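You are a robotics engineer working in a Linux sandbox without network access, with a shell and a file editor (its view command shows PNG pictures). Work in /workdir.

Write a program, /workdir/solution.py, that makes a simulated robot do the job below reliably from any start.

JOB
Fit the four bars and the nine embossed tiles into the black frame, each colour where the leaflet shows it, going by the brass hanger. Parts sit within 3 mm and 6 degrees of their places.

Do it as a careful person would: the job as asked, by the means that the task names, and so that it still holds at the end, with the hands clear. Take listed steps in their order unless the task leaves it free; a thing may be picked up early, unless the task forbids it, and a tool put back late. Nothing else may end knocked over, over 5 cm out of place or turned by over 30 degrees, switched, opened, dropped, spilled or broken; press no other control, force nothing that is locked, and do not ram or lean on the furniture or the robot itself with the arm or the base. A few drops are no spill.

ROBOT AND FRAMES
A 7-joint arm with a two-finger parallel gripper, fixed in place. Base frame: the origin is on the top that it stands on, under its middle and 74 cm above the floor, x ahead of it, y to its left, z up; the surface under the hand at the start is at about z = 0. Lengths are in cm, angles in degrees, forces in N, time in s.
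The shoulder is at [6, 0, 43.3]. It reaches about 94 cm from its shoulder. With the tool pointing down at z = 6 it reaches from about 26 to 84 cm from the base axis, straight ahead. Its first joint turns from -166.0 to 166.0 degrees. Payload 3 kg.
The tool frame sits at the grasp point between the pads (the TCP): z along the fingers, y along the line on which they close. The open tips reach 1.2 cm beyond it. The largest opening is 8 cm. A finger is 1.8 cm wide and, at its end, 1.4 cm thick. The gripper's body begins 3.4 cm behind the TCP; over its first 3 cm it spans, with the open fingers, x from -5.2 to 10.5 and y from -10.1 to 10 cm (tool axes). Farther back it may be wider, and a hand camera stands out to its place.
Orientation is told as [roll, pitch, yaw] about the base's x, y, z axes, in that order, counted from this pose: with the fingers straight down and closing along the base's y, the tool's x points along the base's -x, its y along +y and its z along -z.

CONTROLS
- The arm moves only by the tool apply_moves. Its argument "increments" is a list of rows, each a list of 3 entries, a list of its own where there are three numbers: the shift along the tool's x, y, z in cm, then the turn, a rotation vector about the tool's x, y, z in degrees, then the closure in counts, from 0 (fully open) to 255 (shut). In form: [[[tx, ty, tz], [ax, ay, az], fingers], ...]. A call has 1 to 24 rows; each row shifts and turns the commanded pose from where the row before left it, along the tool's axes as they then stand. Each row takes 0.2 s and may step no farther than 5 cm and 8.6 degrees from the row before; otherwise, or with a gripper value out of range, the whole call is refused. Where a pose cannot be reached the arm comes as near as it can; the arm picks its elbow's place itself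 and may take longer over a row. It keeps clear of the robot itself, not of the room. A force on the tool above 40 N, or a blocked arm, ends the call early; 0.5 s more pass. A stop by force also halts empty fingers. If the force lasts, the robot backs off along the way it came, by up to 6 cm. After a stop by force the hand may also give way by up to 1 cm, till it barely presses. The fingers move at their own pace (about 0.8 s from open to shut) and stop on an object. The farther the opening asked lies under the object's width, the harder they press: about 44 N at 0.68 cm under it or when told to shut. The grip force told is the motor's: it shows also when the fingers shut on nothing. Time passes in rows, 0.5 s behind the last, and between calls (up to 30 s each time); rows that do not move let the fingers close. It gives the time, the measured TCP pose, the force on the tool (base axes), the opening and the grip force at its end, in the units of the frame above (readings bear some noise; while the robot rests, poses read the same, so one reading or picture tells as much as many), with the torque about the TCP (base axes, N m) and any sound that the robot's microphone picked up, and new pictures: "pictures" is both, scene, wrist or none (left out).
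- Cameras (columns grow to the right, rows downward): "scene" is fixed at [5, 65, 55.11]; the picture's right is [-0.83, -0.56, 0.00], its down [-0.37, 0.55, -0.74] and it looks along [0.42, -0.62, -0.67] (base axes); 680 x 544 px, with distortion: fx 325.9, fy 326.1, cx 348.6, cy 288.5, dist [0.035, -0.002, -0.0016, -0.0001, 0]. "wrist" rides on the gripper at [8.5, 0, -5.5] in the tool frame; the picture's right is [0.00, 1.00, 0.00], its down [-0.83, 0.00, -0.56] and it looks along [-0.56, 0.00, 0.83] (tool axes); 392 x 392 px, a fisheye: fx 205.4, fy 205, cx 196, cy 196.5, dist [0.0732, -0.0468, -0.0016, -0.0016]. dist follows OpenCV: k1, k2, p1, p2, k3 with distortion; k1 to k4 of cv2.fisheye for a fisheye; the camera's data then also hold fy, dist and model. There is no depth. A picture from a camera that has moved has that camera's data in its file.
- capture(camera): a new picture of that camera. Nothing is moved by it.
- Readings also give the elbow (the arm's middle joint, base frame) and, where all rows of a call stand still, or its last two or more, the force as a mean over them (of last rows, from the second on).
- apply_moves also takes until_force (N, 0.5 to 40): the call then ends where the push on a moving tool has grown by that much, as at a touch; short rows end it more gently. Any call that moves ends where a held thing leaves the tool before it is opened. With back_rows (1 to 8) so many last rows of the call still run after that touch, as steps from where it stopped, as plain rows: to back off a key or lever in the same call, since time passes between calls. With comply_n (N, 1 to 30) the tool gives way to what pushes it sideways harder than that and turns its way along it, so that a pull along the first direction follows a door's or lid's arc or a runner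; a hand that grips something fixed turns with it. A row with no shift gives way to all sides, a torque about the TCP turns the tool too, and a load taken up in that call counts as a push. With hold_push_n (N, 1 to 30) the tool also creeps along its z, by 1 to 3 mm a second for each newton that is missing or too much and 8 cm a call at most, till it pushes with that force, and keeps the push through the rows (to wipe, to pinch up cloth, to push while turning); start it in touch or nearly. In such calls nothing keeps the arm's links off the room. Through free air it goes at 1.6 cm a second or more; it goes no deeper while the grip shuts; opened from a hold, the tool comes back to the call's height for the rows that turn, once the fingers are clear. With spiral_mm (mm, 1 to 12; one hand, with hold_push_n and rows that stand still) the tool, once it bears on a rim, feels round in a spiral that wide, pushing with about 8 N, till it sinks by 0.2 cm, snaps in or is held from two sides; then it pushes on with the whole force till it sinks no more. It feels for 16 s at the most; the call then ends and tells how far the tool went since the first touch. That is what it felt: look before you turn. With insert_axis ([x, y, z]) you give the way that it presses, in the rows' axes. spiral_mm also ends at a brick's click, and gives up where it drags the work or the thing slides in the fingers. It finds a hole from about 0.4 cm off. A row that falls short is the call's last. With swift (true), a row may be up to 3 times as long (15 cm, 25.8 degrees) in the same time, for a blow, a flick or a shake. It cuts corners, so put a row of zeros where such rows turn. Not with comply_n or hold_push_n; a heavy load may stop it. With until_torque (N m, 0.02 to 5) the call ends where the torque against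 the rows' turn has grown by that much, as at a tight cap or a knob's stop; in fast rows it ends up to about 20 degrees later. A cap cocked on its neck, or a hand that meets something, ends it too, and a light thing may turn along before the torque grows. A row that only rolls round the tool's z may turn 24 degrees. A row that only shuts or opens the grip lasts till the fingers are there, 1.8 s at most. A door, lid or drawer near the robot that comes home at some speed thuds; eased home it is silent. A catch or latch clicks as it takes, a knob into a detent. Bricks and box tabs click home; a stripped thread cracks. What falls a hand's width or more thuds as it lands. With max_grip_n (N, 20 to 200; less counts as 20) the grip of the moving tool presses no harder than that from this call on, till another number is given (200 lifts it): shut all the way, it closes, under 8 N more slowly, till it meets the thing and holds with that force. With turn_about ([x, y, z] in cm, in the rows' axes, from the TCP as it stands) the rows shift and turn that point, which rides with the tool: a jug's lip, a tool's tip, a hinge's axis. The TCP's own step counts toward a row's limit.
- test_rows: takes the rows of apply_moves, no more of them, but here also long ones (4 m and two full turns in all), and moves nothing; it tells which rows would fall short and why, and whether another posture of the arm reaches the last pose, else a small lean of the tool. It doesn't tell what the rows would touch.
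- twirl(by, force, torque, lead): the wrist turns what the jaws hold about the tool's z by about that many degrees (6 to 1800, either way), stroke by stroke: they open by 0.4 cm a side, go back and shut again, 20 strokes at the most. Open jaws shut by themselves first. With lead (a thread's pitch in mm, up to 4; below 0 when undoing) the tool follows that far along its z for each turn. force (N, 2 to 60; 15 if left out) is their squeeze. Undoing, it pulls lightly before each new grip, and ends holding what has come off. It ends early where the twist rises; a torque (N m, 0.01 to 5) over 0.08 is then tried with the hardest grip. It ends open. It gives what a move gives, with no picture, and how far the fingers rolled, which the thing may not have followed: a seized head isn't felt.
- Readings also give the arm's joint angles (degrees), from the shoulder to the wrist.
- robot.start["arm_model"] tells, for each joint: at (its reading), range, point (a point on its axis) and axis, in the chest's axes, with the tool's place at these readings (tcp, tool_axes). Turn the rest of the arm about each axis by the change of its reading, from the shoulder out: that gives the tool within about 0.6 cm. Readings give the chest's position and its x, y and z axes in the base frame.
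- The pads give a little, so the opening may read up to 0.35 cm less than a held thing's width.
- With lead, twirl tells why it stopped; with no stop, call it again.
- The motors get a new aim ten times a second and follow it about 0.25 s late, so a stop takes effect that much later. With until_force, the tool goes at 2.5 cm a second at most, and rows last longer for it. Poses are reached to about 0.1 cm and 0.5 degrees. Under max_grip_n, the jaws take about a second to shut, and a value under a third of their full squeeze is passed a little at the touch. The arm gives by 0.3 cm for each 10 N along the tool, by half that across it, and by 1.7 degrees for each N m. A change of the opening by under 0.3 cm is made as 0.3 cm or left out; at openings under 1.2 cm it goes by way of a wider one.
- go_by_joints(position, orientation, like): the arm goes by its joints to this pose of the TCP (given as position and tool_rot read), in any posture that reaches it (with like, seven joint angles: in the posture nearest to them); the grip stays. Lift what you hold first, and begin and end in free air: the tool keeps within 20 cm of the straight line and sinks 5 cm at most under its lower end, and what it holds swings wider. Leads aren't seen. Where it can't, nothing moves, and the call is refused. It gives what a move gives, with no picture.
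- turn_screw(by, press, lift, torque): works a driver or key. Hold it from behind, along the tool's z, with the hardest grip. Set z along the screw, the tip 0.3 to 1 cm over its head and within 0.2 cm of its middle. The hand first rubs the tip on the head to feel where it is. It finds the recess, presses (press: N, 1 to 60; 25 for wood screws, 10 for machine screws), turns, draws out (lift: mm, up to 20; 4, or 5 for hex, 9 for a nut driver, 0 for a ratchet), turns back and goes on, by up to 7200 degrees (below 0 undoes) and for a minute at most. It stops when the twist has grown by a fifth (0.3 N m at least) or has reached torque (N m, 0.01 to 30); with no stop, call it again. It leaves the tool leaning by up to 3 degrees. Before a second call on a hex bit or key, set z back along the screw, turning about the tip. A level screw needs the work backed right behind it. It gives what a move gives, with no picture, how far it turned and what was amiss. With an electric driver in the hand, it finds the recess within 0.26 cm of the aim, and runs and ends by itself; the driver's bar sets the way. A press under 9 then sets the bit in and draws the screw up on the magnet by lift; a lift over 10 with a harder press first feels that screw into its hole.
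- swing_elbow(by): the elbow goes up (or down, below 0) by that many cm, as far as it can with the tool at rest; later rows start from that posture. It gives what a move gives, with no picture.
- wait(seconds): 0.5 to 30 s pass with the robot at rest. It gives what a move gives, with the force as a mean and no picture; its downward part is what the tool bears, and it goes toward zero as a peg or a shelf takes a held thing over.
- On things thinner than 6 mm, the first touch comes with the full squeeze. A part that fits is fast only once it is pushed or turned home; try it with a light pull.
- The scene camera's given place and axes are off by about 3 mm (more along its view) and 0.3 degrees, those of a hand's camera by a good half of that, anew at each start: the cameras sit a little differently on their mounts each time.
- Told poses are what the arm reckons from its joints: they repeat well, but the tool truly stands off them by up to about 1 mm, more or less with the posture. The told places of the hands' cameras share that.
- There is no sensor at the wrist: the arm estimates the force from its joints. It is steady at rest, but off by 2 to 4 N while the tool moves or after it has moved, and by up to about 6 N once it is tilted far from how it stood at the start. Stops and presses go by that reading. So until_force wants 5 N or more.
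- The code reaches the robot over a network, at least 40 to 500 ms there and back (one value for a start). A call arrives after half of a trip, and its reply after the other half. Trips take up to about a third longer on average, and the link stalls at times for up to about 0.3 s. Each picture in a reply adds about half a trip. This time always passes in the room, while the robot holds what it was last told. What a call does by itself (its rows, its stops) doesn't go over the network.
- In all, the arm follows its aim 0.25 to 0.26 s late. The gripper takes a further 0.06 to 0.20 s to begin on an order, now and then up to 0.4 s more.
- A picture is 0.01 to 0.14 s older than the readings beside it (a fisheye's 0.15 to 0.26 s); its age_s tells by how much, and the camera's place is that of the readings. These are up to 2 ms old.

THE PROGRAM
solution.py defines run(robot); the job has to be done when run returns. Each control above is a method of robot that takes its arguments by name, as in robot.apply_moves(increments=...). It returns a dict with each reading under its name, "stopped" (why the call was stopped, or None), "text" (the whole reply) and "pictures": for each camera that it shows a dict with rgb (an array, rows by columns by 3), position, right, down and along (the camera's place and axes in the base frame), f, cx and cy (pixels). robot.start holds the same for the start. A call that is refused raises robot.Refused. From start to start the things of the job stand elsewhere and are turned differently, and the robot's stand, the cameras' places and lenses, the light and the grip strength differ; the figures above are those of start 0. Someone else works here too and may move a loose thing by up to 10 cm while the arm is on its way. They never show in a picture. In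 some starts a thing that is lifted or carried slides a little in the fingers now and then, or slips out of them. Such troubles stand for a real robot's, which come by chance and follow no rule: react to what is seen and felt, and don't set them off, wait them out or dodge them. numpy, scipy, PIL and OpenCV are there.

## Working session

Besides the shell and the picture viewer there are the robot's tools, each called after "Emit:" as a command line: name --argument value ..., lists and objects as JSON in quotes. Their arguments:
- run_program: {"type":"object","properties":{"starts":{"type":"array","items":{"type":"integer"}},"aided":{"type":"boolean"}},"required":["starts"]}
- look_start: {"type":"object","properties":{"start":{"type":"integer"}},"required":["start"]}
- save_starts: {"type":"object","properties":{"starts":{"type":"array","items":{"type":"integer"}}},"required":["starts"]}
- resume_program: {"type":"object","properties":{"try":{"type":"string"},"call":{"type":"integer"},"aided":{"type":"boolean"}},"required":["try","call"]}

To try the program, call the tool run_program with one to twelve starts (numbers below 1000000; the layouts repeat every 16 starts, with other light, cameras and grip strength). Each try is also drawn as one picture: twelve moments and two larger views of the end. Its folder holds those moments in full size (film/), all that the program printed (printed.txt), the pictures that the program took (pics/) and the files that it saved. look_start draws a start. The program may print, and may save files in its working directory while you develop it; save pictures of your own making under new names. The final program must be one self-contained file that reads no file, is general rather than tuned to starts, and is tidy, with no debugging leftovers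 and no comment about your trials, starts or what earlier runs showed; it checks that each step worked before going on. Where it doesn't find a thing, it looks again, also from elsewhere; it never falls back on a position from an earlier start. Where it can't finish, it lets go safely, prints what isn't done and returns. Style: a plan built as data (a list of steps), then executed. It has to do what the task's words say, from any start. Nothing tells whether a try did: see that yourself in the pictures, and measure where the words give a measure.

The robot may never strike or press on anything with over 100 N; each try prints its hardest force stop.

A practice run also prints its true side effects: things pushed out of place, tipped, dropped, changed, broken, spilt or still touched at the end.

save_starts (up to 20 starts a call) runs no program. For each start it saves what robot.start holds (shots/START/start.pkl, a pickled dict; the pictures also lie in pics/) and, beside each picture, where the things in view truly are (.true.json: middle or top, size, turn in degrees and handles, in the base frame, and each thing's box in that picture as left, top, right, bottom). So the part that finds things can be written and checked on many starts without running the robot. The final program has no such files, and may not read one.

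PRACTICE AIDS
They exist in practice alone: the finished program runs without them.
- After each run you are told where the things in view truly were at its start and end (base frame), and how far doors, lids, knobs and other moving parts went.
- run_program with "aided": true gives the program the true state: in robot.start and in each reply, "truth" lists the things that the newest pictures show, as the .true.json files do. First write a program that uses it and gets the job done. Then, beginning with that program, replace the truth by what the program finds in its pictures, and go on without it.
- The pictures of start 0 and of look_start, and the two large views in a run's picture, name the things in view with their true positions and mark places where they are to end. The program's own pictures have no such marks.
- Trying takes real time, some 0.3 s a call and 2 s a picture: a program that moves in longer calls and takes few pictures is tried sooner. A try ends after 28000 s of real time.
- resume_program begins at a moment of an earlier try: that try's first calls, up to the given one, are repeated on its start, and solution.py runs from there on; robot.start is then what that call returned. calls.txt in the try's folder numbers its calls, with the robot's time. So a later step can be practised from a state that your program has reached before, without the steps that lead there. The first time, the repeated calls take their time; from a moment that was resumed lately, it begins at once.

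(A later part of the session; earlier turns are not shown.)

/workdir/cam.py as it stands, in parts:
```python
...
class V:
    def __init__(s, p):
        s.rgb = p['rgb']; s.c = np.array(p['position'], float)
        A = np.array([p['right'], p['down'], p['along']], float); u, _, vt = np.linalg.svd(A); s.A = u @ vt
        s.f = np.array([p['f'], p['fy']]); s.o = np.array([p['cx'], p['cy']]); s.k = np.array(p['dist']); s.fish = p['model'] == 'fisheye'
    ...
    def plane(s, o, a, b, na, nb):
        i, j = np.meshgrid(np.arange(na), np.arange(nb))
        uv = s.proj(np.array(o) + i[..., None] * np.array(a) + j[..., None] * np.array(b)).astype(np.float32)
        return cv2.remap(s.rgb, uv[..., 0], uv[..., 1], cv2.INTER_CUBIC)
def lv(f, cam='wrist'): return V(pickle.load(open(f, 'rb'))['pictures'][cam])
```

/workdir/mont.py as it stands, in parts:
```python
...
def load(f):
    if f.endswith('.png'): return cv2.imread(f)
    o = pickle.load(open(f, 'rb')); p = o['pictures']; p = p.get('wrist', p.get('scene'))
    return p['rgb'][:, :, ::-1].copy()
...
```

Emit:
run_program --starts '[0]'

```text
start 0: the program ran to its end; ended at 61 s after 63 calls; force stops 0; side effects: none; picture: runs/005_start0/film.png
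truly, at the start (base frame, cm): tile frame middle [31.1, 17.7, 0.9], turned -88.0 degrees; dark bar middle [20.9, 40.7, 1.4], turned -80.0 degrees; dark bar middle [30.2, 50.1, 1.4], turned -83.0 degrees; pale bar middle [25.2, 45.9, 1.4], turned 104.0 degrees; pale bar middle [40.8, 47.2, 1.4], turned 114.0 degrees; purple embossed tile middle [33.0, -6.9, 1.9], turned -56.0 degrees; orange embossed tile middle [42.0, -14.3, 1.9], turned 14.0 degrees; teal embossed tile middle [21.1, -6.0, 1.9], turned -88.0 degrees; green embossed tile middle [21.4, -13.6, 1.9], turned -88.0 degrees; silver embossed tile middle [37.5, 3.6, 1.9], turned -177.0 degrees; pink embossed tile middle [20.9, 1.6, 1.9], turned -88.0 degrees; red embossed tile middle [40.5, -5.4, 1.9], turned 147.0 degrees; blue embossed tile middle [28.5, 1.8, 1.9], turned -88.0 degrees; yellow embossed tile middle [31.4, -20.2, 1.8], turned -121.0 degrees; inked tile board middle [29.7, -6.7, 0.4], turned -88.0 degrees; tile panel leaflet middle [57.6, 20.2, 13.3], turned -87.0 degrees
truly, at the end (base frame, cm): tile frame middle [31.1, 17.7, 0.9], turned -88.0 degrees; dark bar middle [20.9, 40.7, 1.4], turned -80.0 degrees; dark bar middle [30.2, 50.1, 1.4], turned -83.0 degrees; pale bar middle [25.2, 45.9, 1.4], turned 104.0 degrees; pale bar middle [40.8, 47.2, 1.4], turned 114.0 degrees; teal embossed tile middle [21.1, -6.0, 1.9], turned -88.0 degrees; green embossed tile middle [21.4, -13.6, 1.9], turned -88.0 degrees; silver embossed tile middle [37.5, 3.6, 1.9], turned -177.0 degrees; pink embossed tile middle [20.9, 1.6, 1.9], turned -88.0 degrees; blue embossed tile middle [28.5, 1.8, 1.9], turned -88.0 degrees; tile panel leaflet middle [57.6, 20.2, 13.3], turned -87.0 degrees; inked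 tile board middle [29.7, -6.7, 0.4], turned -88.0 degrees; frame bar board middle [28.6, 50.9, 0.4], turned -83.0 degrees
], 0, 2) err mm [ 0.3 -0.2  0.7] deg [-0.1  0.2 -0.1] [-0.8, 0.2, 1.2] [33.4, 31.6, 1.7, 163.6, 4.0, -15.2, -58.9] 42.2
([0, 0, -0.3], 0, 2) err mm [ 0.2 -0.1  0.6] deg [-0.1  0.2 -0.1] [-0.5, -0.2, 1.1] [33.4, 32.4, 1.7, 163.3, 4.0, -15.6, -58.9] 43.4
([0, 0, -0.3], 0, 2) err mm [ 0.3 -0.3  0.5] deg [-0.1  0.1 -0.1] [-0.8, 0.1, 0.7] [33.4, 33.1, 1.7, 162.9, 3.9, -16.1, -58.9] 44.6
([0, 0, -0.3], 0, 2) err mm [ 0.1 -0.1  0.6] deg [-0.1  0.2 -0.1] [-0.5, 0.7, 1.0] [33.4, 33.9, 1.7, 162.6, 3.9, -16.5, -58.8] 45.8
([0.29, 1.29, 0.06], 0, 0) err mm [ 0.  -0.1  0.4] deg [-0.1  0.2 -0.1] [0.2, 1.2, -0.4] [35.1, 33.7, 1.9, 161.3, 4.9, -14.9, -57.9] 46.7
([0, 0, 0], 0, 0) err mm [-0.1 -0.2  0.4] deg [-0.1  0.2 -0.1] [0.2, 1.0, -0.4] [35.1, 33.7, 2.0, 161.3, 4.8, -15.0, -57.9] 47.5
([0, 0, 0], 0, 3) err mm [-0.1 -0.1  0.4] deg [-0.1  0.2 -0.1] [0.1, 1.0, -0.5] [35.1, 33.7, 2.0, 161.3, 4.8, -15.0, -57.9] 48.9
([-0.5, 1.32, -0.3], 0, 0) err mm [ 0.5 -0.2  0.3] deg [-0.1  0.2 -0.1] [0.4, 0.7, 0.9] [37.3, 34.4, 2.4, 160.3, 6.2, -14.7, -56.5] 49.7
([0, 0, 0], 0, 0) err mm [ 0.3 -0.3  0.3] deg [-0.1  0.2 -0.1] [0.6, 0.5, 0.9] [37.2, 34.4, 2.5, 160.3, 6.1, -14.7, -56.5] 50.5
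([0, 0, 0], 0, 3) err mm [ 0.3 -0.3  0.3] deg [-0.1  0.2 -0.1] [0.5, 0.6, 0.8] [37.2, 34.4, 2.4, 160.3, 6.1, -14.7, -56.5] 51.9
([-0.38, -2.84, 0.03], 0, 0) err mm [-0.5  0.1  0.7] deg [-0.1  0.1  0. ] [-0.6, 1.1, 0.2] [33.6, 34.6, 1.7, 163.3, 3.5, -18.0, -58.3] 52.7
([0, 0, 0], 0, 0) err mm [-0.3  0.2  0.5] deg [-0.1  0.2 -0.1] [-0.3, 1.4, 0.1] [33.7, 34.6, 1.7, 163.2, 3.7, -17.8, -58.3] 53.5
([0, 0, 0], 0, 3) err mm [-0.3  0.2  0.5] deg [-0.1  0.2 -0.1] [-0.3, 1.5, 0.3] [33.7, 34.6, 1.7, 163.2, 3.7, -17.8, -58.3] 54.9
([0.3, 1.25, -0.13], 0, 0) err mm [ 0.6  0.2 -0.1] deg [ 0.   0.2 -0.2] [-0.8, 0.6, 0.9] [35.2, 34.8, 1.9, 161.6, 4.5, -16.4, -57.5] 55.6
([0, 0, 0], 0, 0) err mm [ 0.4  0.1 -0. ] deg [-0.1  0.2 -0.1] [-0.7, 0.8, 0.8] [35.1, 34.9, 1.9, 161.6, 4.5, -16.5, -57.5] 56.4
([0, 0, 0], 0, 3) err mm [ 0.4  0.1 -0. ] deg [-0.1  0.2 -0.1] [-1.0, 0.5, 0.7] [35.1, 34.9, 1.9, 161.6, 4.5, -16.5, -57.5] 57.8
([2.8, 0.28, 0.28], 0, 0) err mm [-0.2 -0.4  0.6] deg [ 0.1  0.2 -0.1] [-0.9, -0.4, 0.0] [33.4, 33.8, 0.9, 158.5, 3.1, -12.2, -58.7] 58.6
([0, 0, 0], 0, 0) err mm [-0.1 -0.4  0.7] deg [-0.1  0.2 -0.1] [-0.8, -0.5, -0.4] [33.5, 33.8, 0.9, 158.6, 3.1, -12.4, -58.7] 59.4
([0, 0, 0], 0, 3) err mm [-0.2 -0.4  0.7] deg [-0.1  0.2 -0.1] [-0.9, -0.5, -0.3] [33.5, 33.8, 0.9, 158.6, 3.1, -12.4, -58.7] 60.8
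```

```bash
cd /workdir; cat runs/005*/printed.txt | cut -c1-250
```

```text
go [46 -7 36] [0. 0. 0.] -> [45.98, -7.05, 35.97] [0.0, -0.2, 0.0] None [18.2, -21.5, -28.4, 150.2, -13.2, 49.5, 0.1] [-0.1, 0.7, 0.5] 7.99 1.0
go [34 17 30] [0. 0. 0.] -> [33.94, 17.01, 30.0] [-0.2, -0.1, 0.0] None [35.1, -26.6, -4.3, 167.4, -3.5, 39.2, 33.9] [0.6, 0.8, 0.1] 7.99 3.0
go [31 17  8] [ 0.  0. 90.] -> [31.07, 16.99, 8.0] [0.0, 0.2, 90.1] None [33.7, 26.3, 1.7, 165.7, 4.5, -11.9, -59.4] [-0.3, 1.0, 0.0] 7.99 6.0
wait err mm [ 0.3 -0.3  0. ] deg [-0.1  0.2 -0.1] [-0.6, 1.1, -0.6] [33.6, 26.3, 1.8, 165.7, 4.5, -12.0, -59.2] 7.0
wait err mm [ 0.4 -0.3  0. ] deg [-0.1  0.2 -0.1] [-0.4, 1.1, -0.4] [33.6, 26.3, 1.8, 165.7, 4.5, -12.0, -59.2] 8.1
wait err mm [ 0.4 -0.3  0. ] deg [-0.1  0.2 -0.1] [-0.4, 1.2, -0.6] [33.6, 26.3, 1.8, 165.7, 4.5, -12.0, -59.2] 9.2
([0, 0, 0], 0, 0) err mm [ 0.4 -0.3  0. ] deg [-0.1  0.2 -0.1] [-0.3, 0.9, -0.6] [33.6, 26.3, 1.8, 165.7, 4.5, -12.0, -59.2] 10.0
([0, 0, 0], 0, 0) err mm [ 0.4 -0.3  0. ] deg [-0.1  0.2 -0.1] [-0.5, 1.1, -0.7] [33.6, 26.3, 1.8, 165.7, 4.5, -12.0, -59.2] 10.8
([0.03, 0, 0], 0, 0) err mm [ 0.1 -0.3  0. ] deg [-0.1  0.2 -0.1] [-0.5, 1.0, -0.7] [33.6, 26.3, 1.8, 165.7, 4.5, -12.0, -59.2] 11.6
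([0.03, 0, 0], 0, 0) err mm [-0.2 -0.3  0. ] deg [-0.1  0.2 -0.1] [-0.6, 1.2, -0.6] [33.6, 26.3, 1.8, 165.7, 4.5, -12.0, -59.2] 12.4
([0.03, 0, 0], 0, 0) err mm [0.3 0.3 0. ] deg [-0.1  0.2 -0.1] [-0.5, 1.1, -0.2] [33.6, 26.3, 1.7, 165.6, 4.5, -11.8, -59.2] 13.2
([0.03, 0, 0], 0, 0) err mm [-0.   0.3  0. ] deg [-0.1  0.2 -0.1] [-0.5, 1.1, -0.2] [33.6, 26.3, 1.7, 165.6, 4.5, -11.8, -59.2] 14.0
([0, 0.03, 0], 0, 0) err mm [-0.  0.  0.] deg [-0.1  0.2 -0.1] [-0.7, 0.9, -0.6] [33.6, 26.3, 1.7, 165.6, 4.5, -11.8, -59.2] 14.8
([0, 0.03, 0], 0, 0) err mm [-0.  -0.3  0. ] deg [-0.1  0.2 -0.1] [-0.4, 1.0, 0.0] [33.6, 26.3, 1.7, 165.6, 4.5, -11.8, -59.2] 15.6
([0, 0.03, 0], 0, 0) err mm [-0.  -0.6  0. ] deg [-0.1  0.2 -0.1] [-0.5, 1.1, -0.5] [33.6, 26.3, 1.7, 165.6, 4.5, -11.8, -59.2] 16.4
([0, 0.03, 0], 0, 0) err mm [ 0.1 -0.2  0. ] deg [-0.1  0.2 -0.1] [-0.1, 1.1, -0.2] [33.7, 26.3, 1.7, 165.5, 4.6, -11.7, -59.1] 17.2
([-0.03, 0, 0], 0, 0) err mm [ 0.5 -0.3  0.1] deg [-0.1  0.2 -0.1] [-0.1, 1.2, -0.2] [33.7, 26.3, 1.7, 165.5, 4.6, -11.7, -59.1] 18.0
([-0.03, 0, 0], 0, 0) err mm [ 0.8 -0.3  0.1] deg [-0.1  0.2 -0.1] [-0.3, 1.1, -0.4] [33.7, 26.3, 1.7, 165.5, 4.6, -11.7, -59.1] 18.8
([-0.03, 0, 0], 0, 0) err mm [ 0.2 -0.2 -0.1] deg [-0.1  0.1 -0.1] [-0.6, 0.8, -0.3] [33.8, 26.3, 1.8, 165.6, 4.6, -11.9, -59.0] 19.6
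([-0.03, 0, 0], 0, 0) err mm [ 0.6 -0.3 -0.2] deg [-0.1  0.2 -0.1] [-0.8, 0.7, -0.3] [33.8, 26.3, 1.8, 165.6, 4.6, -11.8, -59.0] 20.4
([0, -0.03, 0], 0, 0) err mm [ 0.6 -0.  -0.2] deg [-0.1  0.2 -0.1] [-0.7, 0.8, -0.2] [33.8, 26.3, 1.8, 165.6, 4.6, -11.8, -59.0] 21.1
([0, -0.03, 0], 0, 0) err mm [-0.2  0.1  0. ] deg [-0.1  0.1 -0.1] [-0.8, 0.7, -0.4] [33.8, 26.3, 1.8, 165.7, 4.6, -12.0, -59.0] 21.9
([0, -0.03, 0], 0, 0) err mm [-0.3  0.4  0. ] deg [-0.1  0.2 -0.1] [-0.6, 0.6, -0.8] [33.8, 26.3, 1.8, 165.7, 4.6, -12.0, -59.0] 22.7
([0, -0.03, 0], 0, 0) err mm [ 0.1 -0.2  0.1] deg [-0.1  0.1 -0.1] [-0.7, 0.9, -0.4] [33.6, 26.3, 1.7, 165.7, 4.5, -12.0, -59.1] 23.5
([0, 0, 0], 0.1, 0) err mm [ 0.1 -0.2  0.1] deg [-0.1  0.2 -0.2] [-0.8, 0.8, -0.6] [33.6, 26.3, 1.7, 165.7, 4.5, -12.0, -59.1] 24.3
([0, 0, 0], 0.1, 0) err mm [ 0.1 -0.2  0.1] deg [-0.1  0.2 -0.3] [-0.8, 0.8, -0.7] [33.6, 26.3, 1.7, 165.7, 4.5, -12.0, -59.1] 25.1
([0, 0, 0], 0.1, 0) err mm [ 0.1 -0.1  0. ] deg [-0.1  0.2  0.2] [-0.2, 0.6, 0.0] [33.7, 26.3, 1.6, 165.7, 4.2, -12.0, -59.5] 25.9
([0, 0, 0], 0.1, 0) err mm [ 0.1 -0.2  0. ] deg [-0.1  0.2  0. ] [-0.3, 0.9, 0.2] [33.6, 26.3, 1.6, 165.7, 4.2, -12.0, -59.5] 26.7
([0, 0, 0], -0.1, 0) err mm [ 0.1 -0.2  0. ] deg [-0.1  0.2  0.1] [-0.3, 0.8, 0.1] [33.6, 26.3, 1.6, 165.7, 4.2, -12.0, -59.5] 27.5
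([0, 0, 0], -0.1, 0) err mm [ 0.1 -0.2  0. ] deg [-0.1  0.2  0.2] [-0.5, 0.6, 0.1] [33.6, 26.3, 1.6, 165.7, 4.2, -12.0, -59.5] 28.3
([0, 0, 0], -0.1, 0) err mm [ 0.1 -0.2  0. ] deg [-0.1  0.2  0.3] [-0.3, 0.9, 0.0] [33.6, 26.3, 1.6, 165.7, 4.2, -12.0, -59.5] 29.1
([0, 0, 0], -0.1, 0) err mm [ 0.1 -0.2  0.6] deg [-0.1  0.2 -0.1] [-0.7, 0.7, -0.1] [33.6, 26.2, 1.7, 165.8, 4.5, -11.9, -59.1] 29.9
([0, 0, -0.1], 0, 0) err mm [ 0.1 -0.2  0.4] deg [ 0.   0.2 -0.1] [-0.5, 0.4, 0.3] [33.6, 26.5, 1.7, 165.7, 4.4, -12.1, -59.1] 30.7
([0, 0, -0.1], 0, 0) err mm [ 0.2 -0.4  0.4] deg [ 0.   0.2 -0.1] [-0.3, 0.8, 1.2] [33.6, 26.8, 1.7, 165.6, 4.4, -12.3, -59.1] 31.4
([0, 0, -0.1], 0, 0) err mm [ 0.3 -0.4  0.3] deg [-0.1  0.2 -0.1] [-0.1, 1.0, 1.8] [33.6, 27.0, 1.7, 165.4, 4.4, -12.5, -59.1] 32.2
([0, 0, -0.1], 0, 0) err mm [ 0.4 -0.4  0.4] deg [-0.1  0.1 -0.1] [-0.3, 1.6, 1.2] [33.6, 27.3, 1.7, 165.3, 4.4, -12.6, -59.1] 33.0
([0, 0, -0.1], 0, 0) err mm [ 0.4 -0.1  0.3] deg [-0.1  0.1 -0.1] [0.4, 1.5, 0.6] [33.5, 27.6, 1.7, 165.2, 4.4, -12.8, -59.1] 33.8
([0, 0, -0.1], 0, 0) err mm [ 0.4 -0.2  0.3] deg [-0.1  0.2 -0.1] [0.3, 0.8, 1.2] [33.5, 27.8, 1.7, 165.1, 4.3, -12.9, -59.1] 34.6
([0, 0, -0.1], 0, 0) err mm [ 0.4 -0.4  0.2] deg [ 0.   0.2 -0.1] [0.5, 1.1, 1.5] [33.5, 28.1, 1.7, 165.0, 4.3, -13.1, -59.1] 35.4
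([0, 0, -0.1], 0, 0) err mm [ 0.2 -0.5 -0. ] deg [ 0.   0.2 -0.1] [-0.1, 0.8, 1.2] [33.5, 28.4, 1.7, 164.9, 4.3, -13.3, -59.1] 36.2
([0, 0, -1], 0, 0) err mm [0.7 0.  0.6] deg [-0.1  0.2 -0.1] [-0.3, 1.9, 1.1] [33.4, 30.8, 1.7, 163.9, 4.2, -14.7, -59.0] 37.0
([0, 0, -1], 0, 3) err mm [-0.1 -0.5  0.6] deg [-0.1  0.2 -0.1] [0.7, 1.4, 1.0] [33.4, 33.4, 1.8, 162.9, 4.0, -16.3, -59.0] 38.4
([0, 0, 1], 0, 0) err mm [-0.2 -0.7  0.5] deg [-0.1  0.1 -0.1] [-0.2, 0.5, 0.2] [33.4, 30.9, 1.7, 164.0, 4.0, -14.9, -58.9] 39.2
([0, 0, 0], 0, 5) err mm [-0.3 -0.8  0.4] deg [-0.1  0.2 -0.1] [-0.3, 0.1, 0.2] [33.4, 30.9, 1.7, 164.0, 4.0, -14.9, -58.9] 41.0
([0, 0, -0.3], 0, 2) err mm [ 0.3 -0.2  0.7] deg [-0.1  0.2 -0.1] [-0.8, 0.2, 1.2] [33.4, 31.6, 1.7, 163.6, 4.0, -15.2, -58.9] 42.2
([0, 0, -0.3], 0, 2) err mm [ 0.2 -0.1  0.6] deg [-0.1  0.2 -0.1] [-0.5, -0.2, 1.1] [33.4, 32.4, 1.7, 163.3, 4.0, -15.6, -58.9] 43.4
([0, 0, -0.3], 0, 2) err mm [ 0.3 -0.3  0.5] deg [-0.1  0.1 -0.1] [-0.8, 0.1, 0.7] [33.4, 33.1, 1.7, 162.9, 3.9, -16.1, -58.9] 44.6
([0, 0, -0.3], 0, 2) err mm [ 0.1 -0.1  0.6] deg [-0.1  0.2 -0.1] [-0.5, 0.7, 1.0] [33.4, 33.9, 1.7, 162.6, 3.9, -16.5, -58.8] 45.8
([0.29, 1.29, 0.06], 0, 0) err mm [ 0.  -0.1  0.4] deg [-0.1  0.2 -0.1] [0.2, 1.2, -0.4] [35.1, 33.7, 1.9, 161.3, 4.9, -14.9, -57.9] 46.7
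([0, 0, 0], 0, 0) err mm [-0.1 -0.2  0.4] deg [-0.1  0.2 -0.1] [0.2, 1.0, -0.4] [35.1, 33.7, 2.0, 161.3, 4.8, -15.0, -57.9] 47.5
([0, 0, 0], 0, 3) err mm [-0.1 -0.1  0.4] deg [-0.1  0.2 -0.1] [0.1, 1.0, -0.5] [35.1, 33.7, 2.0, 161.3, 4.8, -15.0, -57.9] 48.9
([-0.5, 1.32, -0.3], 0, 0) err mm [ 0.5 -0.2  0.3] deg [-0.1  0.2 -0.1] [0.4, 0.7, 0.9] [37.3, 34.4, 2.4, 160.3, 6.2, -14.7, -56.5] 49.7
([0, 0, 0], 0, 0) err mm [ 0.3 -0.3  0.3] deg [-0.1  0.2 -0.1] [0.6, 0.5, 0.9] [37.2, 34.4, 2.5, 160.3, 6.1, -14.7, -56.5] 50.5
([0, 0, 0], 0, 3) err mm [ 0.3 -0.3  0.3] deg [-0.1  0.2 -0.1] [0.5, 0.6, 0.8] [37.2, 34.4, 2.4, 160.3, 6.1, -14.7, -56.5] 51.9
([-0.38, -2.84, 0.03], 0, 0) err mm [-0.5  0.1  0.7] deg [-0.1  0.1  0. ] [-0.6, 1.1, 0.2] [33.6, 34.6, 1.7, 163.3, 3.5, -18.0, -58.3] 52.7
([0, 0, 0], 0, 0) err mm [-0.3  0.2  0.5] deg [-0.1  0.2 -0.1] [-0.3, 1.4, 0.1] [33.7, 34.6, 1.7, 163.2, 3.7, -17.8, -58.3] 53.5
([0, 0, 0], 0, 3) err mm [-0.3  0.2  0.5] deg [-0.1  0.2 -0.1] [-0.3, 1.5, 0.3] [33.7, 34.6, 1.7, 163.2, 3.7, -17.8, -58.3] 54.9
([0.3, 1.25, -0.13], 0, 0) err mm [ 0.6  0.2 -0.1] deg [ 0.   0.2 -0.2] [-0.8, 0.6, 0.9] [35.2, 34.8, 1.9, 161.6, 4.5, -16.4, -57.5] 55.6
([0, 0, 0], 0, 0) err mm [ 0.4  0.1 -0. ] deg [-0.1  0.2 -0.1] [-0.7, 0.8, 0.8] [35.1, 34.9, 1.9, 161.6, 4.5, -16.5, -57.5] 56.4
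([0, 0, 0], 0, 3) err mm [ 0.4  0.1 -0. ] deg [-0.1  0.2 -0.1] [-1.0, 0.5, 0.7] [35.1, 34.9, 1.9, 161.6, 4.5, -16.5, -57.5] 57.8
([2.8, 0.28, 0.28], 0, 0) err mm [-0.2 -0.4  0.6] deg [ 0.1  0.2 -0.1] [-0.9, -0.4, 0.0] [33.4, 33.8, 0.9, 158.5, 3.1, -12.2, -58.7] 58.6
([0, 0, 0], 0, 0) err mm [-0.1 -0.4  0.7] deg [-0.1  0.2 -0.1] [-0.8, -0.5, -0.4] [33.5, 33.8, 0.9, 158.6, 3.1, -12.4, -58.7] 59.4
([0, 0, 0], 0, 3) err mm [-0.2 -0.4  0.7] deg [-0.1  0.2 -0.1] [-0.9, -0.5, -0.3] [33.5, 33.8, 0.9, 158.6, 3.1, -12.4, -58.7] 60.8
```

```bash
cd /workdir; export OMP_NUM_THREADS=1; python3 - <<'EOF'
from cam import *
for s in range(0,16,3):
    d=pickle.load(open(f'shots/{s}/start.pkl','rb')); v=V(d['pictures']['wrist']); m=d['arm_model']
    R=np.array(m['tool_axes']).T
    print(np.round((v.c-d['position'])@R,3), np.round(v.A@R,4).tolist(), np.round(np.array(m['tcp'])+d['chest position']-d['position'],3))
# fingers: triangulation is not possible, so draw a grid in the plane x = 0.9 of the tool
d=pickle.load(open('runs/003_start0/leaf2.pkl','rb')); v=V(d['pictures']['wrist'])
a=np.arctan2(8.5,12.5); v.c=np.array([8.5,-0.1,-5.5])+0.18*np.array([-np.sin(a),0,np.cos(a)]); v.A=np.array([[0,1,0],[-np.cos(a),0,-np.sin(a)],[-np.sin(a),0,np.cos(a)]])
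v.rgb=lv('runs/003_start0/bar2.pkl').rgb
im=v.plane([0.9,-10,-4.5],[0,.0125,0],[0,0,.0125],1600,560)[:,:,::-1].copy()
for y in range(-10,11): cv2.line(im,(int((y+10)*80),0),(int((y+10)*80),559),(0,255,0),1); cv2.putText(im,str(y),(int((y+10)*80),12),0,.5,(0,255,255))
for z in range(-4,3): cv2.line(im,(0,int((z+4.5)*80)),(1599,int((z+4.5)*80)),(0,255,0),1); cv2.putText(im,str(z),(0,int((z+4.5)*80)),0,.5,(0,255,255))
cv2.imwrite('v/a.png',im)
EOF
```

```text
[ 8.558  0.02  -5.563] [[0.0011, 1.0, -0.0004], [-0.8267, 0.0007, -0.5626], [-0.5626, 0.001, 0.8267]] [-0.   -0.04  0.03]
[ 8.482  0.071 -5.567] [[-0.0012, 1.0, 0.0003], [-0.8267, -0.0008, -0.5626], [-0.5626, -0.0009, 0.8267]] [0.   0.01 0.01]
[ 8.523  0.055 -5.59 ] [[0.0001, 1.0, -0.0013], [-0.8268, -0.0006, -0.5625], [-0.5625, 0.0011, 0.8268]] [ 0.   -0.03  0.04]
[ 8.575e+00 -3.000e-03 -5.578e+00] [[0.0016, 1.0, 0.0002], [-0.827, 0.0015, -0.5622], [-0.5622, 0.0007, 0.827]] [ 0.02 -0.02  0.01]
[ 8.462  0.012 -5.543] [[-0.001, 1.0, 0.0005], [-0.8261, -0.0005, -0.5635], [-0.5635, -0.0009, 0.8261]] [0.02 0.   0.  ]
[ 8.528 -0.044 -5.593] [[0.0007, 1.0, 0.0024], [-0.8277, 0.0019, -0.5611], [-0.5611, -0.0016, 0.8277]] [0.02 0.01 0.02]
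```

View /workdir/v/a.png

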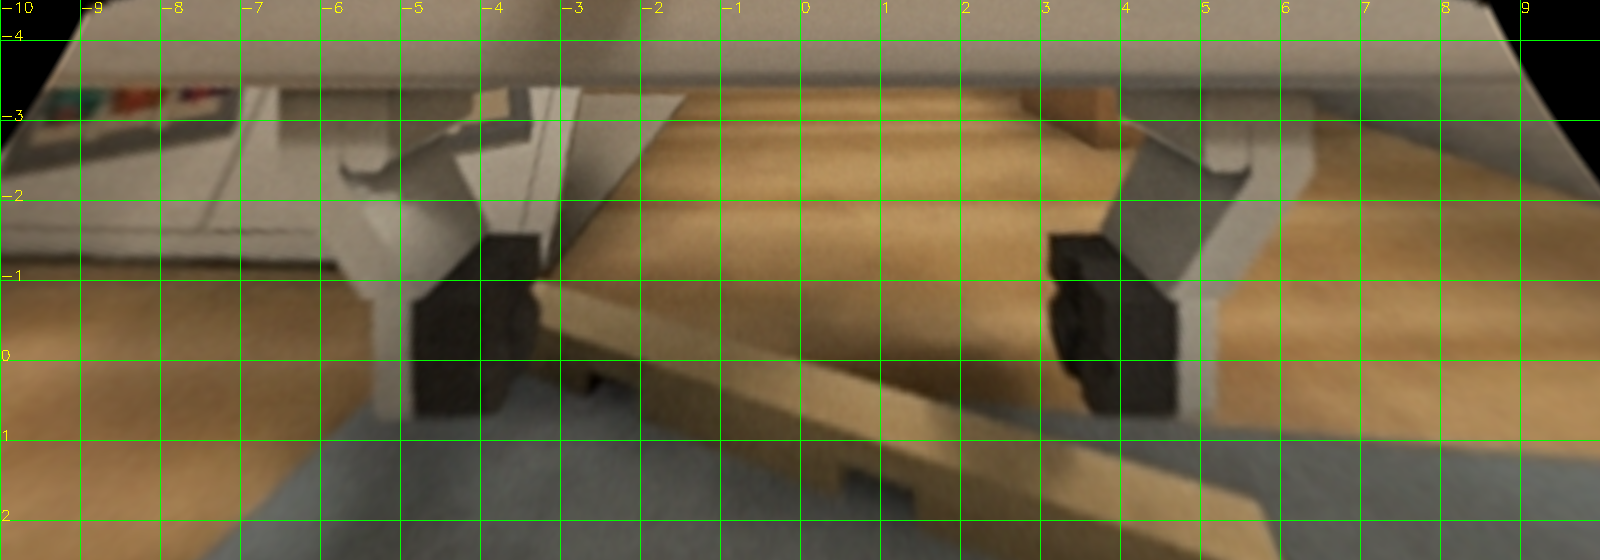

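```bash
cd /workdir; mkdir -p src; cat > src/a_geometry.py <<'EOF'
"""Builds the tile panel: four bars and nine tiles go into the frame as the leaflet shows.

Lengths are in cm, angles in degrees, poses are 4 x 4 matrices in the base frame.
"""
import itertools
from dataclasses import dataclass

import cv2
import numpy as np
from scipy.optimize import least_squares, linear_sum_assignment
from scipy.spatial.transform import Rotation

# ---------------------------------------------------------------- poses

TOOL_DOWN = np.diag([-1.0, 1.0, -1.0, 1.0])


def pose(position=(0, 0, 0), turn=(0, 0, 0)):
    """A pose from a position and a rotation vector; both may be stacks."""
    position, turn = np.broadcast_arrays(np.asarray(position, float), np.asarray(turn, float))
    out = np.zeros(position.shape[:-1] + (4, 4))
    out[..., :3, :3] = Rotation.from_rotvec(np.radians(turn)).as_matrix()
    out[..., :3, 3] = position
    out[..., 3, 3] = 1
    return out


def spin(yaw):
    return pose(turn=(0, 0, yaw))


def inverse(T):
    return np.linalg.inv(T)


def carry(T, points):
    """Points given in the axes of T, seen from outside; T may be a stack."""
    return points @ np.swapaxes(T[..., :3, :3], -1, -2) + T[..., None, :3, 3]


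def offsets(T):
    """The six numbers that pose() would make T from."""
    return np.concatenate([T[..., :3, 3], Rotation.from_matrix(T[..., :3, :3]).as_rotvec(degrees=True)], -1)


def heading(T):
    return np.degrees(np.arctan2(T[1, 0], T[0, 0]))


def tilt(T):
    return np.degrees(np.arccos(np.clip(T[2, 2], -1, 1)))


def wrap(angle, period=360):
    return (angle + period / 2) % period - period / 2


def unit(vectors):
    return vectors / (np.linalg.norm(vectors, axis=-1, keepdims=True) + 1e-12)


def tool_pose(position, yaw=0.0, pitch=0.0):
    return pose(position, (0, 0, yaw)) @ pose(turn=(0, pitch, 0)) @ TOOL_DOWN


def raised(T, height):
    return pose((0, 0, height)) @ T


def backed(T, distance):
    """A tool pose drawn back along its fingers."""
    return T @ pose((0, 0, -distance))


# ---------------------------------------------------------------- shapes

class Shape:
    """A solid made of boxes, with sample points along its edges."""

    def __init__(self, boxes, spacing=0.25):
        self.boxes = np.sort(np.array(boxes, float), axis=1)
        self.low, self.high = self.boxes[:, 0].min(0), self.boxes[:, 1].max(0)
        self.corners = np.array(list(itertools.product(*zip(self.low, self.high))))
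        samples = {}
        for box, axis, sides in itertools.product(self.boxes, range(3), itertools.product((0, 1), repeat=2)):
            others = [i for i in range(3) if i != axis]
            count = max(2, round((box[1, axis] - box[0, axis]) / spacing))
            points = np.zeros((count, 3))
            points[:, axis] = np.linspace(*box[:, axis], 2 * count + 1)[1::2]
            points[:, others] = box[sides, others]
            normals = np.eye(3)[others] * (2 * np.array(sides)[:, None] - 1)
            filled = sum(self.distance(points + 0.01 * np.array(signs) @ normals) < 0
                         for signs in itertools.product((-1, 1), repeat=2))
            for point in points[filled == 1]:
                samples[tuple(point.round(2))] = [point, np.eye(3)[axis], *normals]
        self.points, self.tangents, *self.normals = np.array(list(samples.values())).swapaxes(0, 1)

    def distance(self, points):
        """How far the points lie outside; below 0 inside."""
        over = np.maximum(self.boxes[:, 0] - points[:, None], points[:, None] - self.boxes[:, 1])
        return (np.linalg.norm(np.maximum(over, 0), axis=-1) + np.minimum(over.max(-1), 0)).min(1)

    def cast(self, origin, rays):
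        """How far each ray goes till it meets the solid, and a number for the face it meets."""
        ends = (self.boxes[None] - origin) / np.where(np.abs(rays) < 1e-9, 1e-9, rays)[:, None, None]
        enter, leave = ends.min(2), ends.max(2).min(-1)
        depth = enter.max(-1)
        depth[(depth >= leave) | (depth < 0)] = np.inf
        rows, box = np.arange(len(rays)), depth.argmin(1)
        axis = enter[rows, box].argmax(-1)
        level = self.boxes[box, (rays[rows, axis] < 0).astype(int), axis]
        return depth[rows, box], 3 * np.round(20 * level) + axis


def block(x, y, z):
    """A box from a range, or a half size, along each axis."""
    return np.array([(-side, side) if np.isscalar(side) else side for side in (x, y, z)], float).T


PITCH = 5.4          # from cell to cell; the bars lie half way between
FLOOR, RIM = 0.6, 1.8
BOARD = 0.8          # height of the boards that the loose parts lie on

TILE = Shape([block(2, 2, 1.1)])
DARK_BAR = Shape([block(8.15, 0.6, (-0.6, 0))]
                 + [block(x, 0.6, (0, 0.6)) for x in ((-8.15, -3.35), 2.05, (3.35, 8.15))])
PALE_BAR = Shape(DARK_BAR.boxes * (1, 1, -1))
WALL = [block((8.2, 8.9), 8.9, (FLOOR, RIM))] + [
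    block((7.5, 8.2), y, (FLOOR, RIM)) for y in ((-8.2, -3.35), 2.05, (3.35, 8.2))]
FRAME = Shape([block(8.9, 8.9, (0, FLOOR))]
              + [carry(spin(90 * side), box).round(3) for side in range(4) for box in WALL], 0.35)
LEAFLET = Shape([block((0, 1.0), 21, (0, 29.7))], 1.0)
LEAFLET_LEAN = 26.5
STAND = Shape([block((-20, 14.6), (-13.5, 21.5), (5.5, 10)), block((-10, 13.4), 8, (10, 50))], 5)
HAND = Shape([block(2.1, 10.1, (-5.5, -3.4)), block(3.1, 10.1, (-10, -5.5)), block((-5.2, 0), 2.6, (-10, -5.4)),
              block(5.2, 5.2, (-28, -10)), block((3, 8), 0.6, (-10.5, -7))], 0.8)
HAND_CAMERA = Shape([block(1.5, 1.5, (-3, 0))], 0.5)
FINGER = Shape([block(0.95, (0, 1.4), (-0.6, 1.2)), block(1.05, (0, 2.0), (-1.5, -0.6)),
                block(1.05, (0, 2.6), (-3.4, -1.5))], 0.2)


@dataclass(eq=False)
class Thing:
    name: str
    shape: Shape
    pose: np.ndarray = None
    slot: np.ndarray = None     # once a part is fitted: its pose in the frame's axes


def finger_poses(tool, opening):
    return [tool @ spin(yaw) @ pose((0, opening / 2, 0)) for yaw in (0, 180)]

EOF
cat > src/c_arm.py <<'EOF'

# ---------------------------------------------------------------- the arm

SHOULDER = np.array([6.0, 0.0])
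YAW_MIDDLE = 45      # the middle of the wrist's range, counted from the way the arm points
FULL_OPENING = 8.0
SHUT = 0.0


def azimuth(T):
    x, y = T[:2, 3] - SHOULDER
    return np.degrees(np.arctan2(y, x))


def yaw_and_lean(T):
    """Splits a tool pose's turn into a yaw that the wrist can wind to and the lean that is left."""
    turn = Rotation.from_matrix((T @ TOOL_DOWN)[:3, :3])
    yaw = 2 * np.degrees(np.arctan2(*turn.as_quat()[2:]))
    middle = azimuth(T) + YAW_MIDDLE
    return middle + wrap(yaw - middle), offsets(spin(-yaw) @ T @ TOOL_DOWN)[3:]


def between(start, end, step=4.5, turn=8.0):
    """Tool poses on a straight line after start, up to end."""
    (yaw0, lean0), (yaw1, lean1) = yaw_and_lean(start), yaw_and_lean(end)
    shift = end[:3, 3] - start[:3, 3]
    count = int(max(np.linalg.norm(shift) / step, (abs(yaw1 - yaw0) + np.linalg.norm(lean1 - lean0)) / turn)) + 1
    return [pose(start[:3, 3] + t * shift, (0, 0, yaw0 + t * (yaw1 - yaw0)))
            @ pose(turn=lean0 + t * (lean1 - lean0)) @ TOOL_DOWN for t in np.arange(1, count + 1) / count]


def along(stops, **pace):
    return [T for start, end in zip(stops, stops[1:]) for T in between(start, end, **pace)]


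class Arm:
    """Moves the tool to poses in the base frame and keeps the last readings."""

    def __init__(self, robot):
        self.robot = robot
        self.reading = robot.start
        self.aim = self.tool
        self.asked = FULL_OPENING

    @property
    def tool(self):
        T = pose(self.reading["position"])
        T[:3, :3] = Rotation.from_euler("xyz", self.reading["tool_rot"], degrees=True).as_matrix()
        return T @ TOOL_DOWN

    @property
    def opening(self):
        return self.reading["opening"]

    def rows(self, poses):
        closure = int(round(255 * (1 - self.asked / FULL_OPENING)))
        steps = [offsets(inverse(a) @ b).tolist() for a, b in zip([self.aim] + poses, poses)]
        return [[step[:3], step[3:], closure] for step in steps]

    def reaches(self, stops):
        rows = self.rows(along([self.aim] + stops, step=25, turn=60))
        return "fall short" not in self.robot.test_rows(increments=rows)["text"]

    def move(self, *stops, step=4.5, turn=8.0, rest=0, picture=False, **guards):
        """Goes through the stops and rests for some rows; tells whether it got there."""
        poses = along([self.aim, *stops], step=step, turn=turn)
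        poses += (poses[-1:] or [self.aim]) * rest
        while poses:
            batch, poses = poses[:24], poses[24:]
            extra = {"pictures": "wrist"} if picture and not poses else {}
            self.reading = self.robot.apply_moves(increments=self.rows(batch), **guards, **extra)
            self.aim = batch[-1]
            if self.reading["stopped"] or "out of reach" in self.reading["text"]:
                self.aim = self.tool
                return False
        return True

    def grip(self, opening):
        self.asked = opening
        self.move(rest=1)
        self.move(rest=2)

EOF
cat > dev_tail.py <<'EOF'


class _Log:
    def __init__(s, robot):
        s._r = robot; s.start = robot.start; s.Refused = robot.Refused; s.log = [('start', {}, robot.start)]
    def __getattr__(s, name):
        f = getattr(s._r, name)
        def call(**kw):
            try:
                out = f(**kw)
            except s.Refused as e:
                s.log.append((name, kw, 'refused ' + str(e))); print('      !!', len(s.log) - 1, name, 'refused', e); raise
            s.log.append((name, kw, out))
            extra = [l for l in out['text'].split('\n') if l.split(':')[0] not in ('time_s', 'position', 'tool_rot', 'wrist_force', 'moment', 'opening', 'gripper_force', 'joint angles', 'elbow', 'chest position', 'chest axes', 'every row is in reach', 'taken', 'mean force')]
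            if extra: print('      ##', len(s.log) - 1, name, ' | '.join(extra)[:170])
            return out
        return call
_run = run
def run(robot):
    import pickle
    log = _Log(robot)
    try:
        _run(log)
    finally:
        pickle.dump(log.log, open('log.pkl', 'wb'))
EOF
cat src/a_geometry.py src/c_arm.py > solution.py; cat >> solution.py <<'EOF'
def run(robot):
    arm = Arm(robot)
    up = raised(arm.aim, max(0, 30 - arm.aim[2, 3]))
    arm.move(up, pose((min(0, 38 - up[0, 3]), 0, 0)) @ up)
    truth = []
    stops = [(34, -10), (33, 12), (31, 34), (27, 56)]
    for x, y in stops if arm.aim[1, 3] < 23 else stops[::-1]:
        arm.move(tool_pose((x, y, 25), 0, 12), rest=3, picture=True); truth += arm.reading['truth']
    f = [t for t in truth if t['name'] == 'tile frame'][0]
    c = np.array([*f['centre'][:2], 0])
    for yaw in (-50, 40, 110, 190):
        arm.move(tool_pose(c + (0, 0, 12), yaw) @ pose((-3, 0, 0)), rest=3, picture=True)
        print(arm.reading['joint angles'], arm.reading['position'])
    l = [t for t in truth if t['name'] == 'tile panel leaflet'][0]
    arm.move(tool_pose(c + (0, 0, 14), 0))
    arm.move(tool_pose((l['centre'][0] - 15, l['centre'][1] - 15, 18), 0, -10), rest=3, picture=True)
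EOF
cat dev_tail.py >> solution.py; python3 -c "
import time;t=time.time()
from solution import *
print(time.time()-t,[len(s.points) for s in (TILE,DARK_BAR,FRAME,HAND,FINGER,HAND_CAMERA)])"
```

```text
0.47426581382751465 [164, 330, 692, 409, 212, 72]
```

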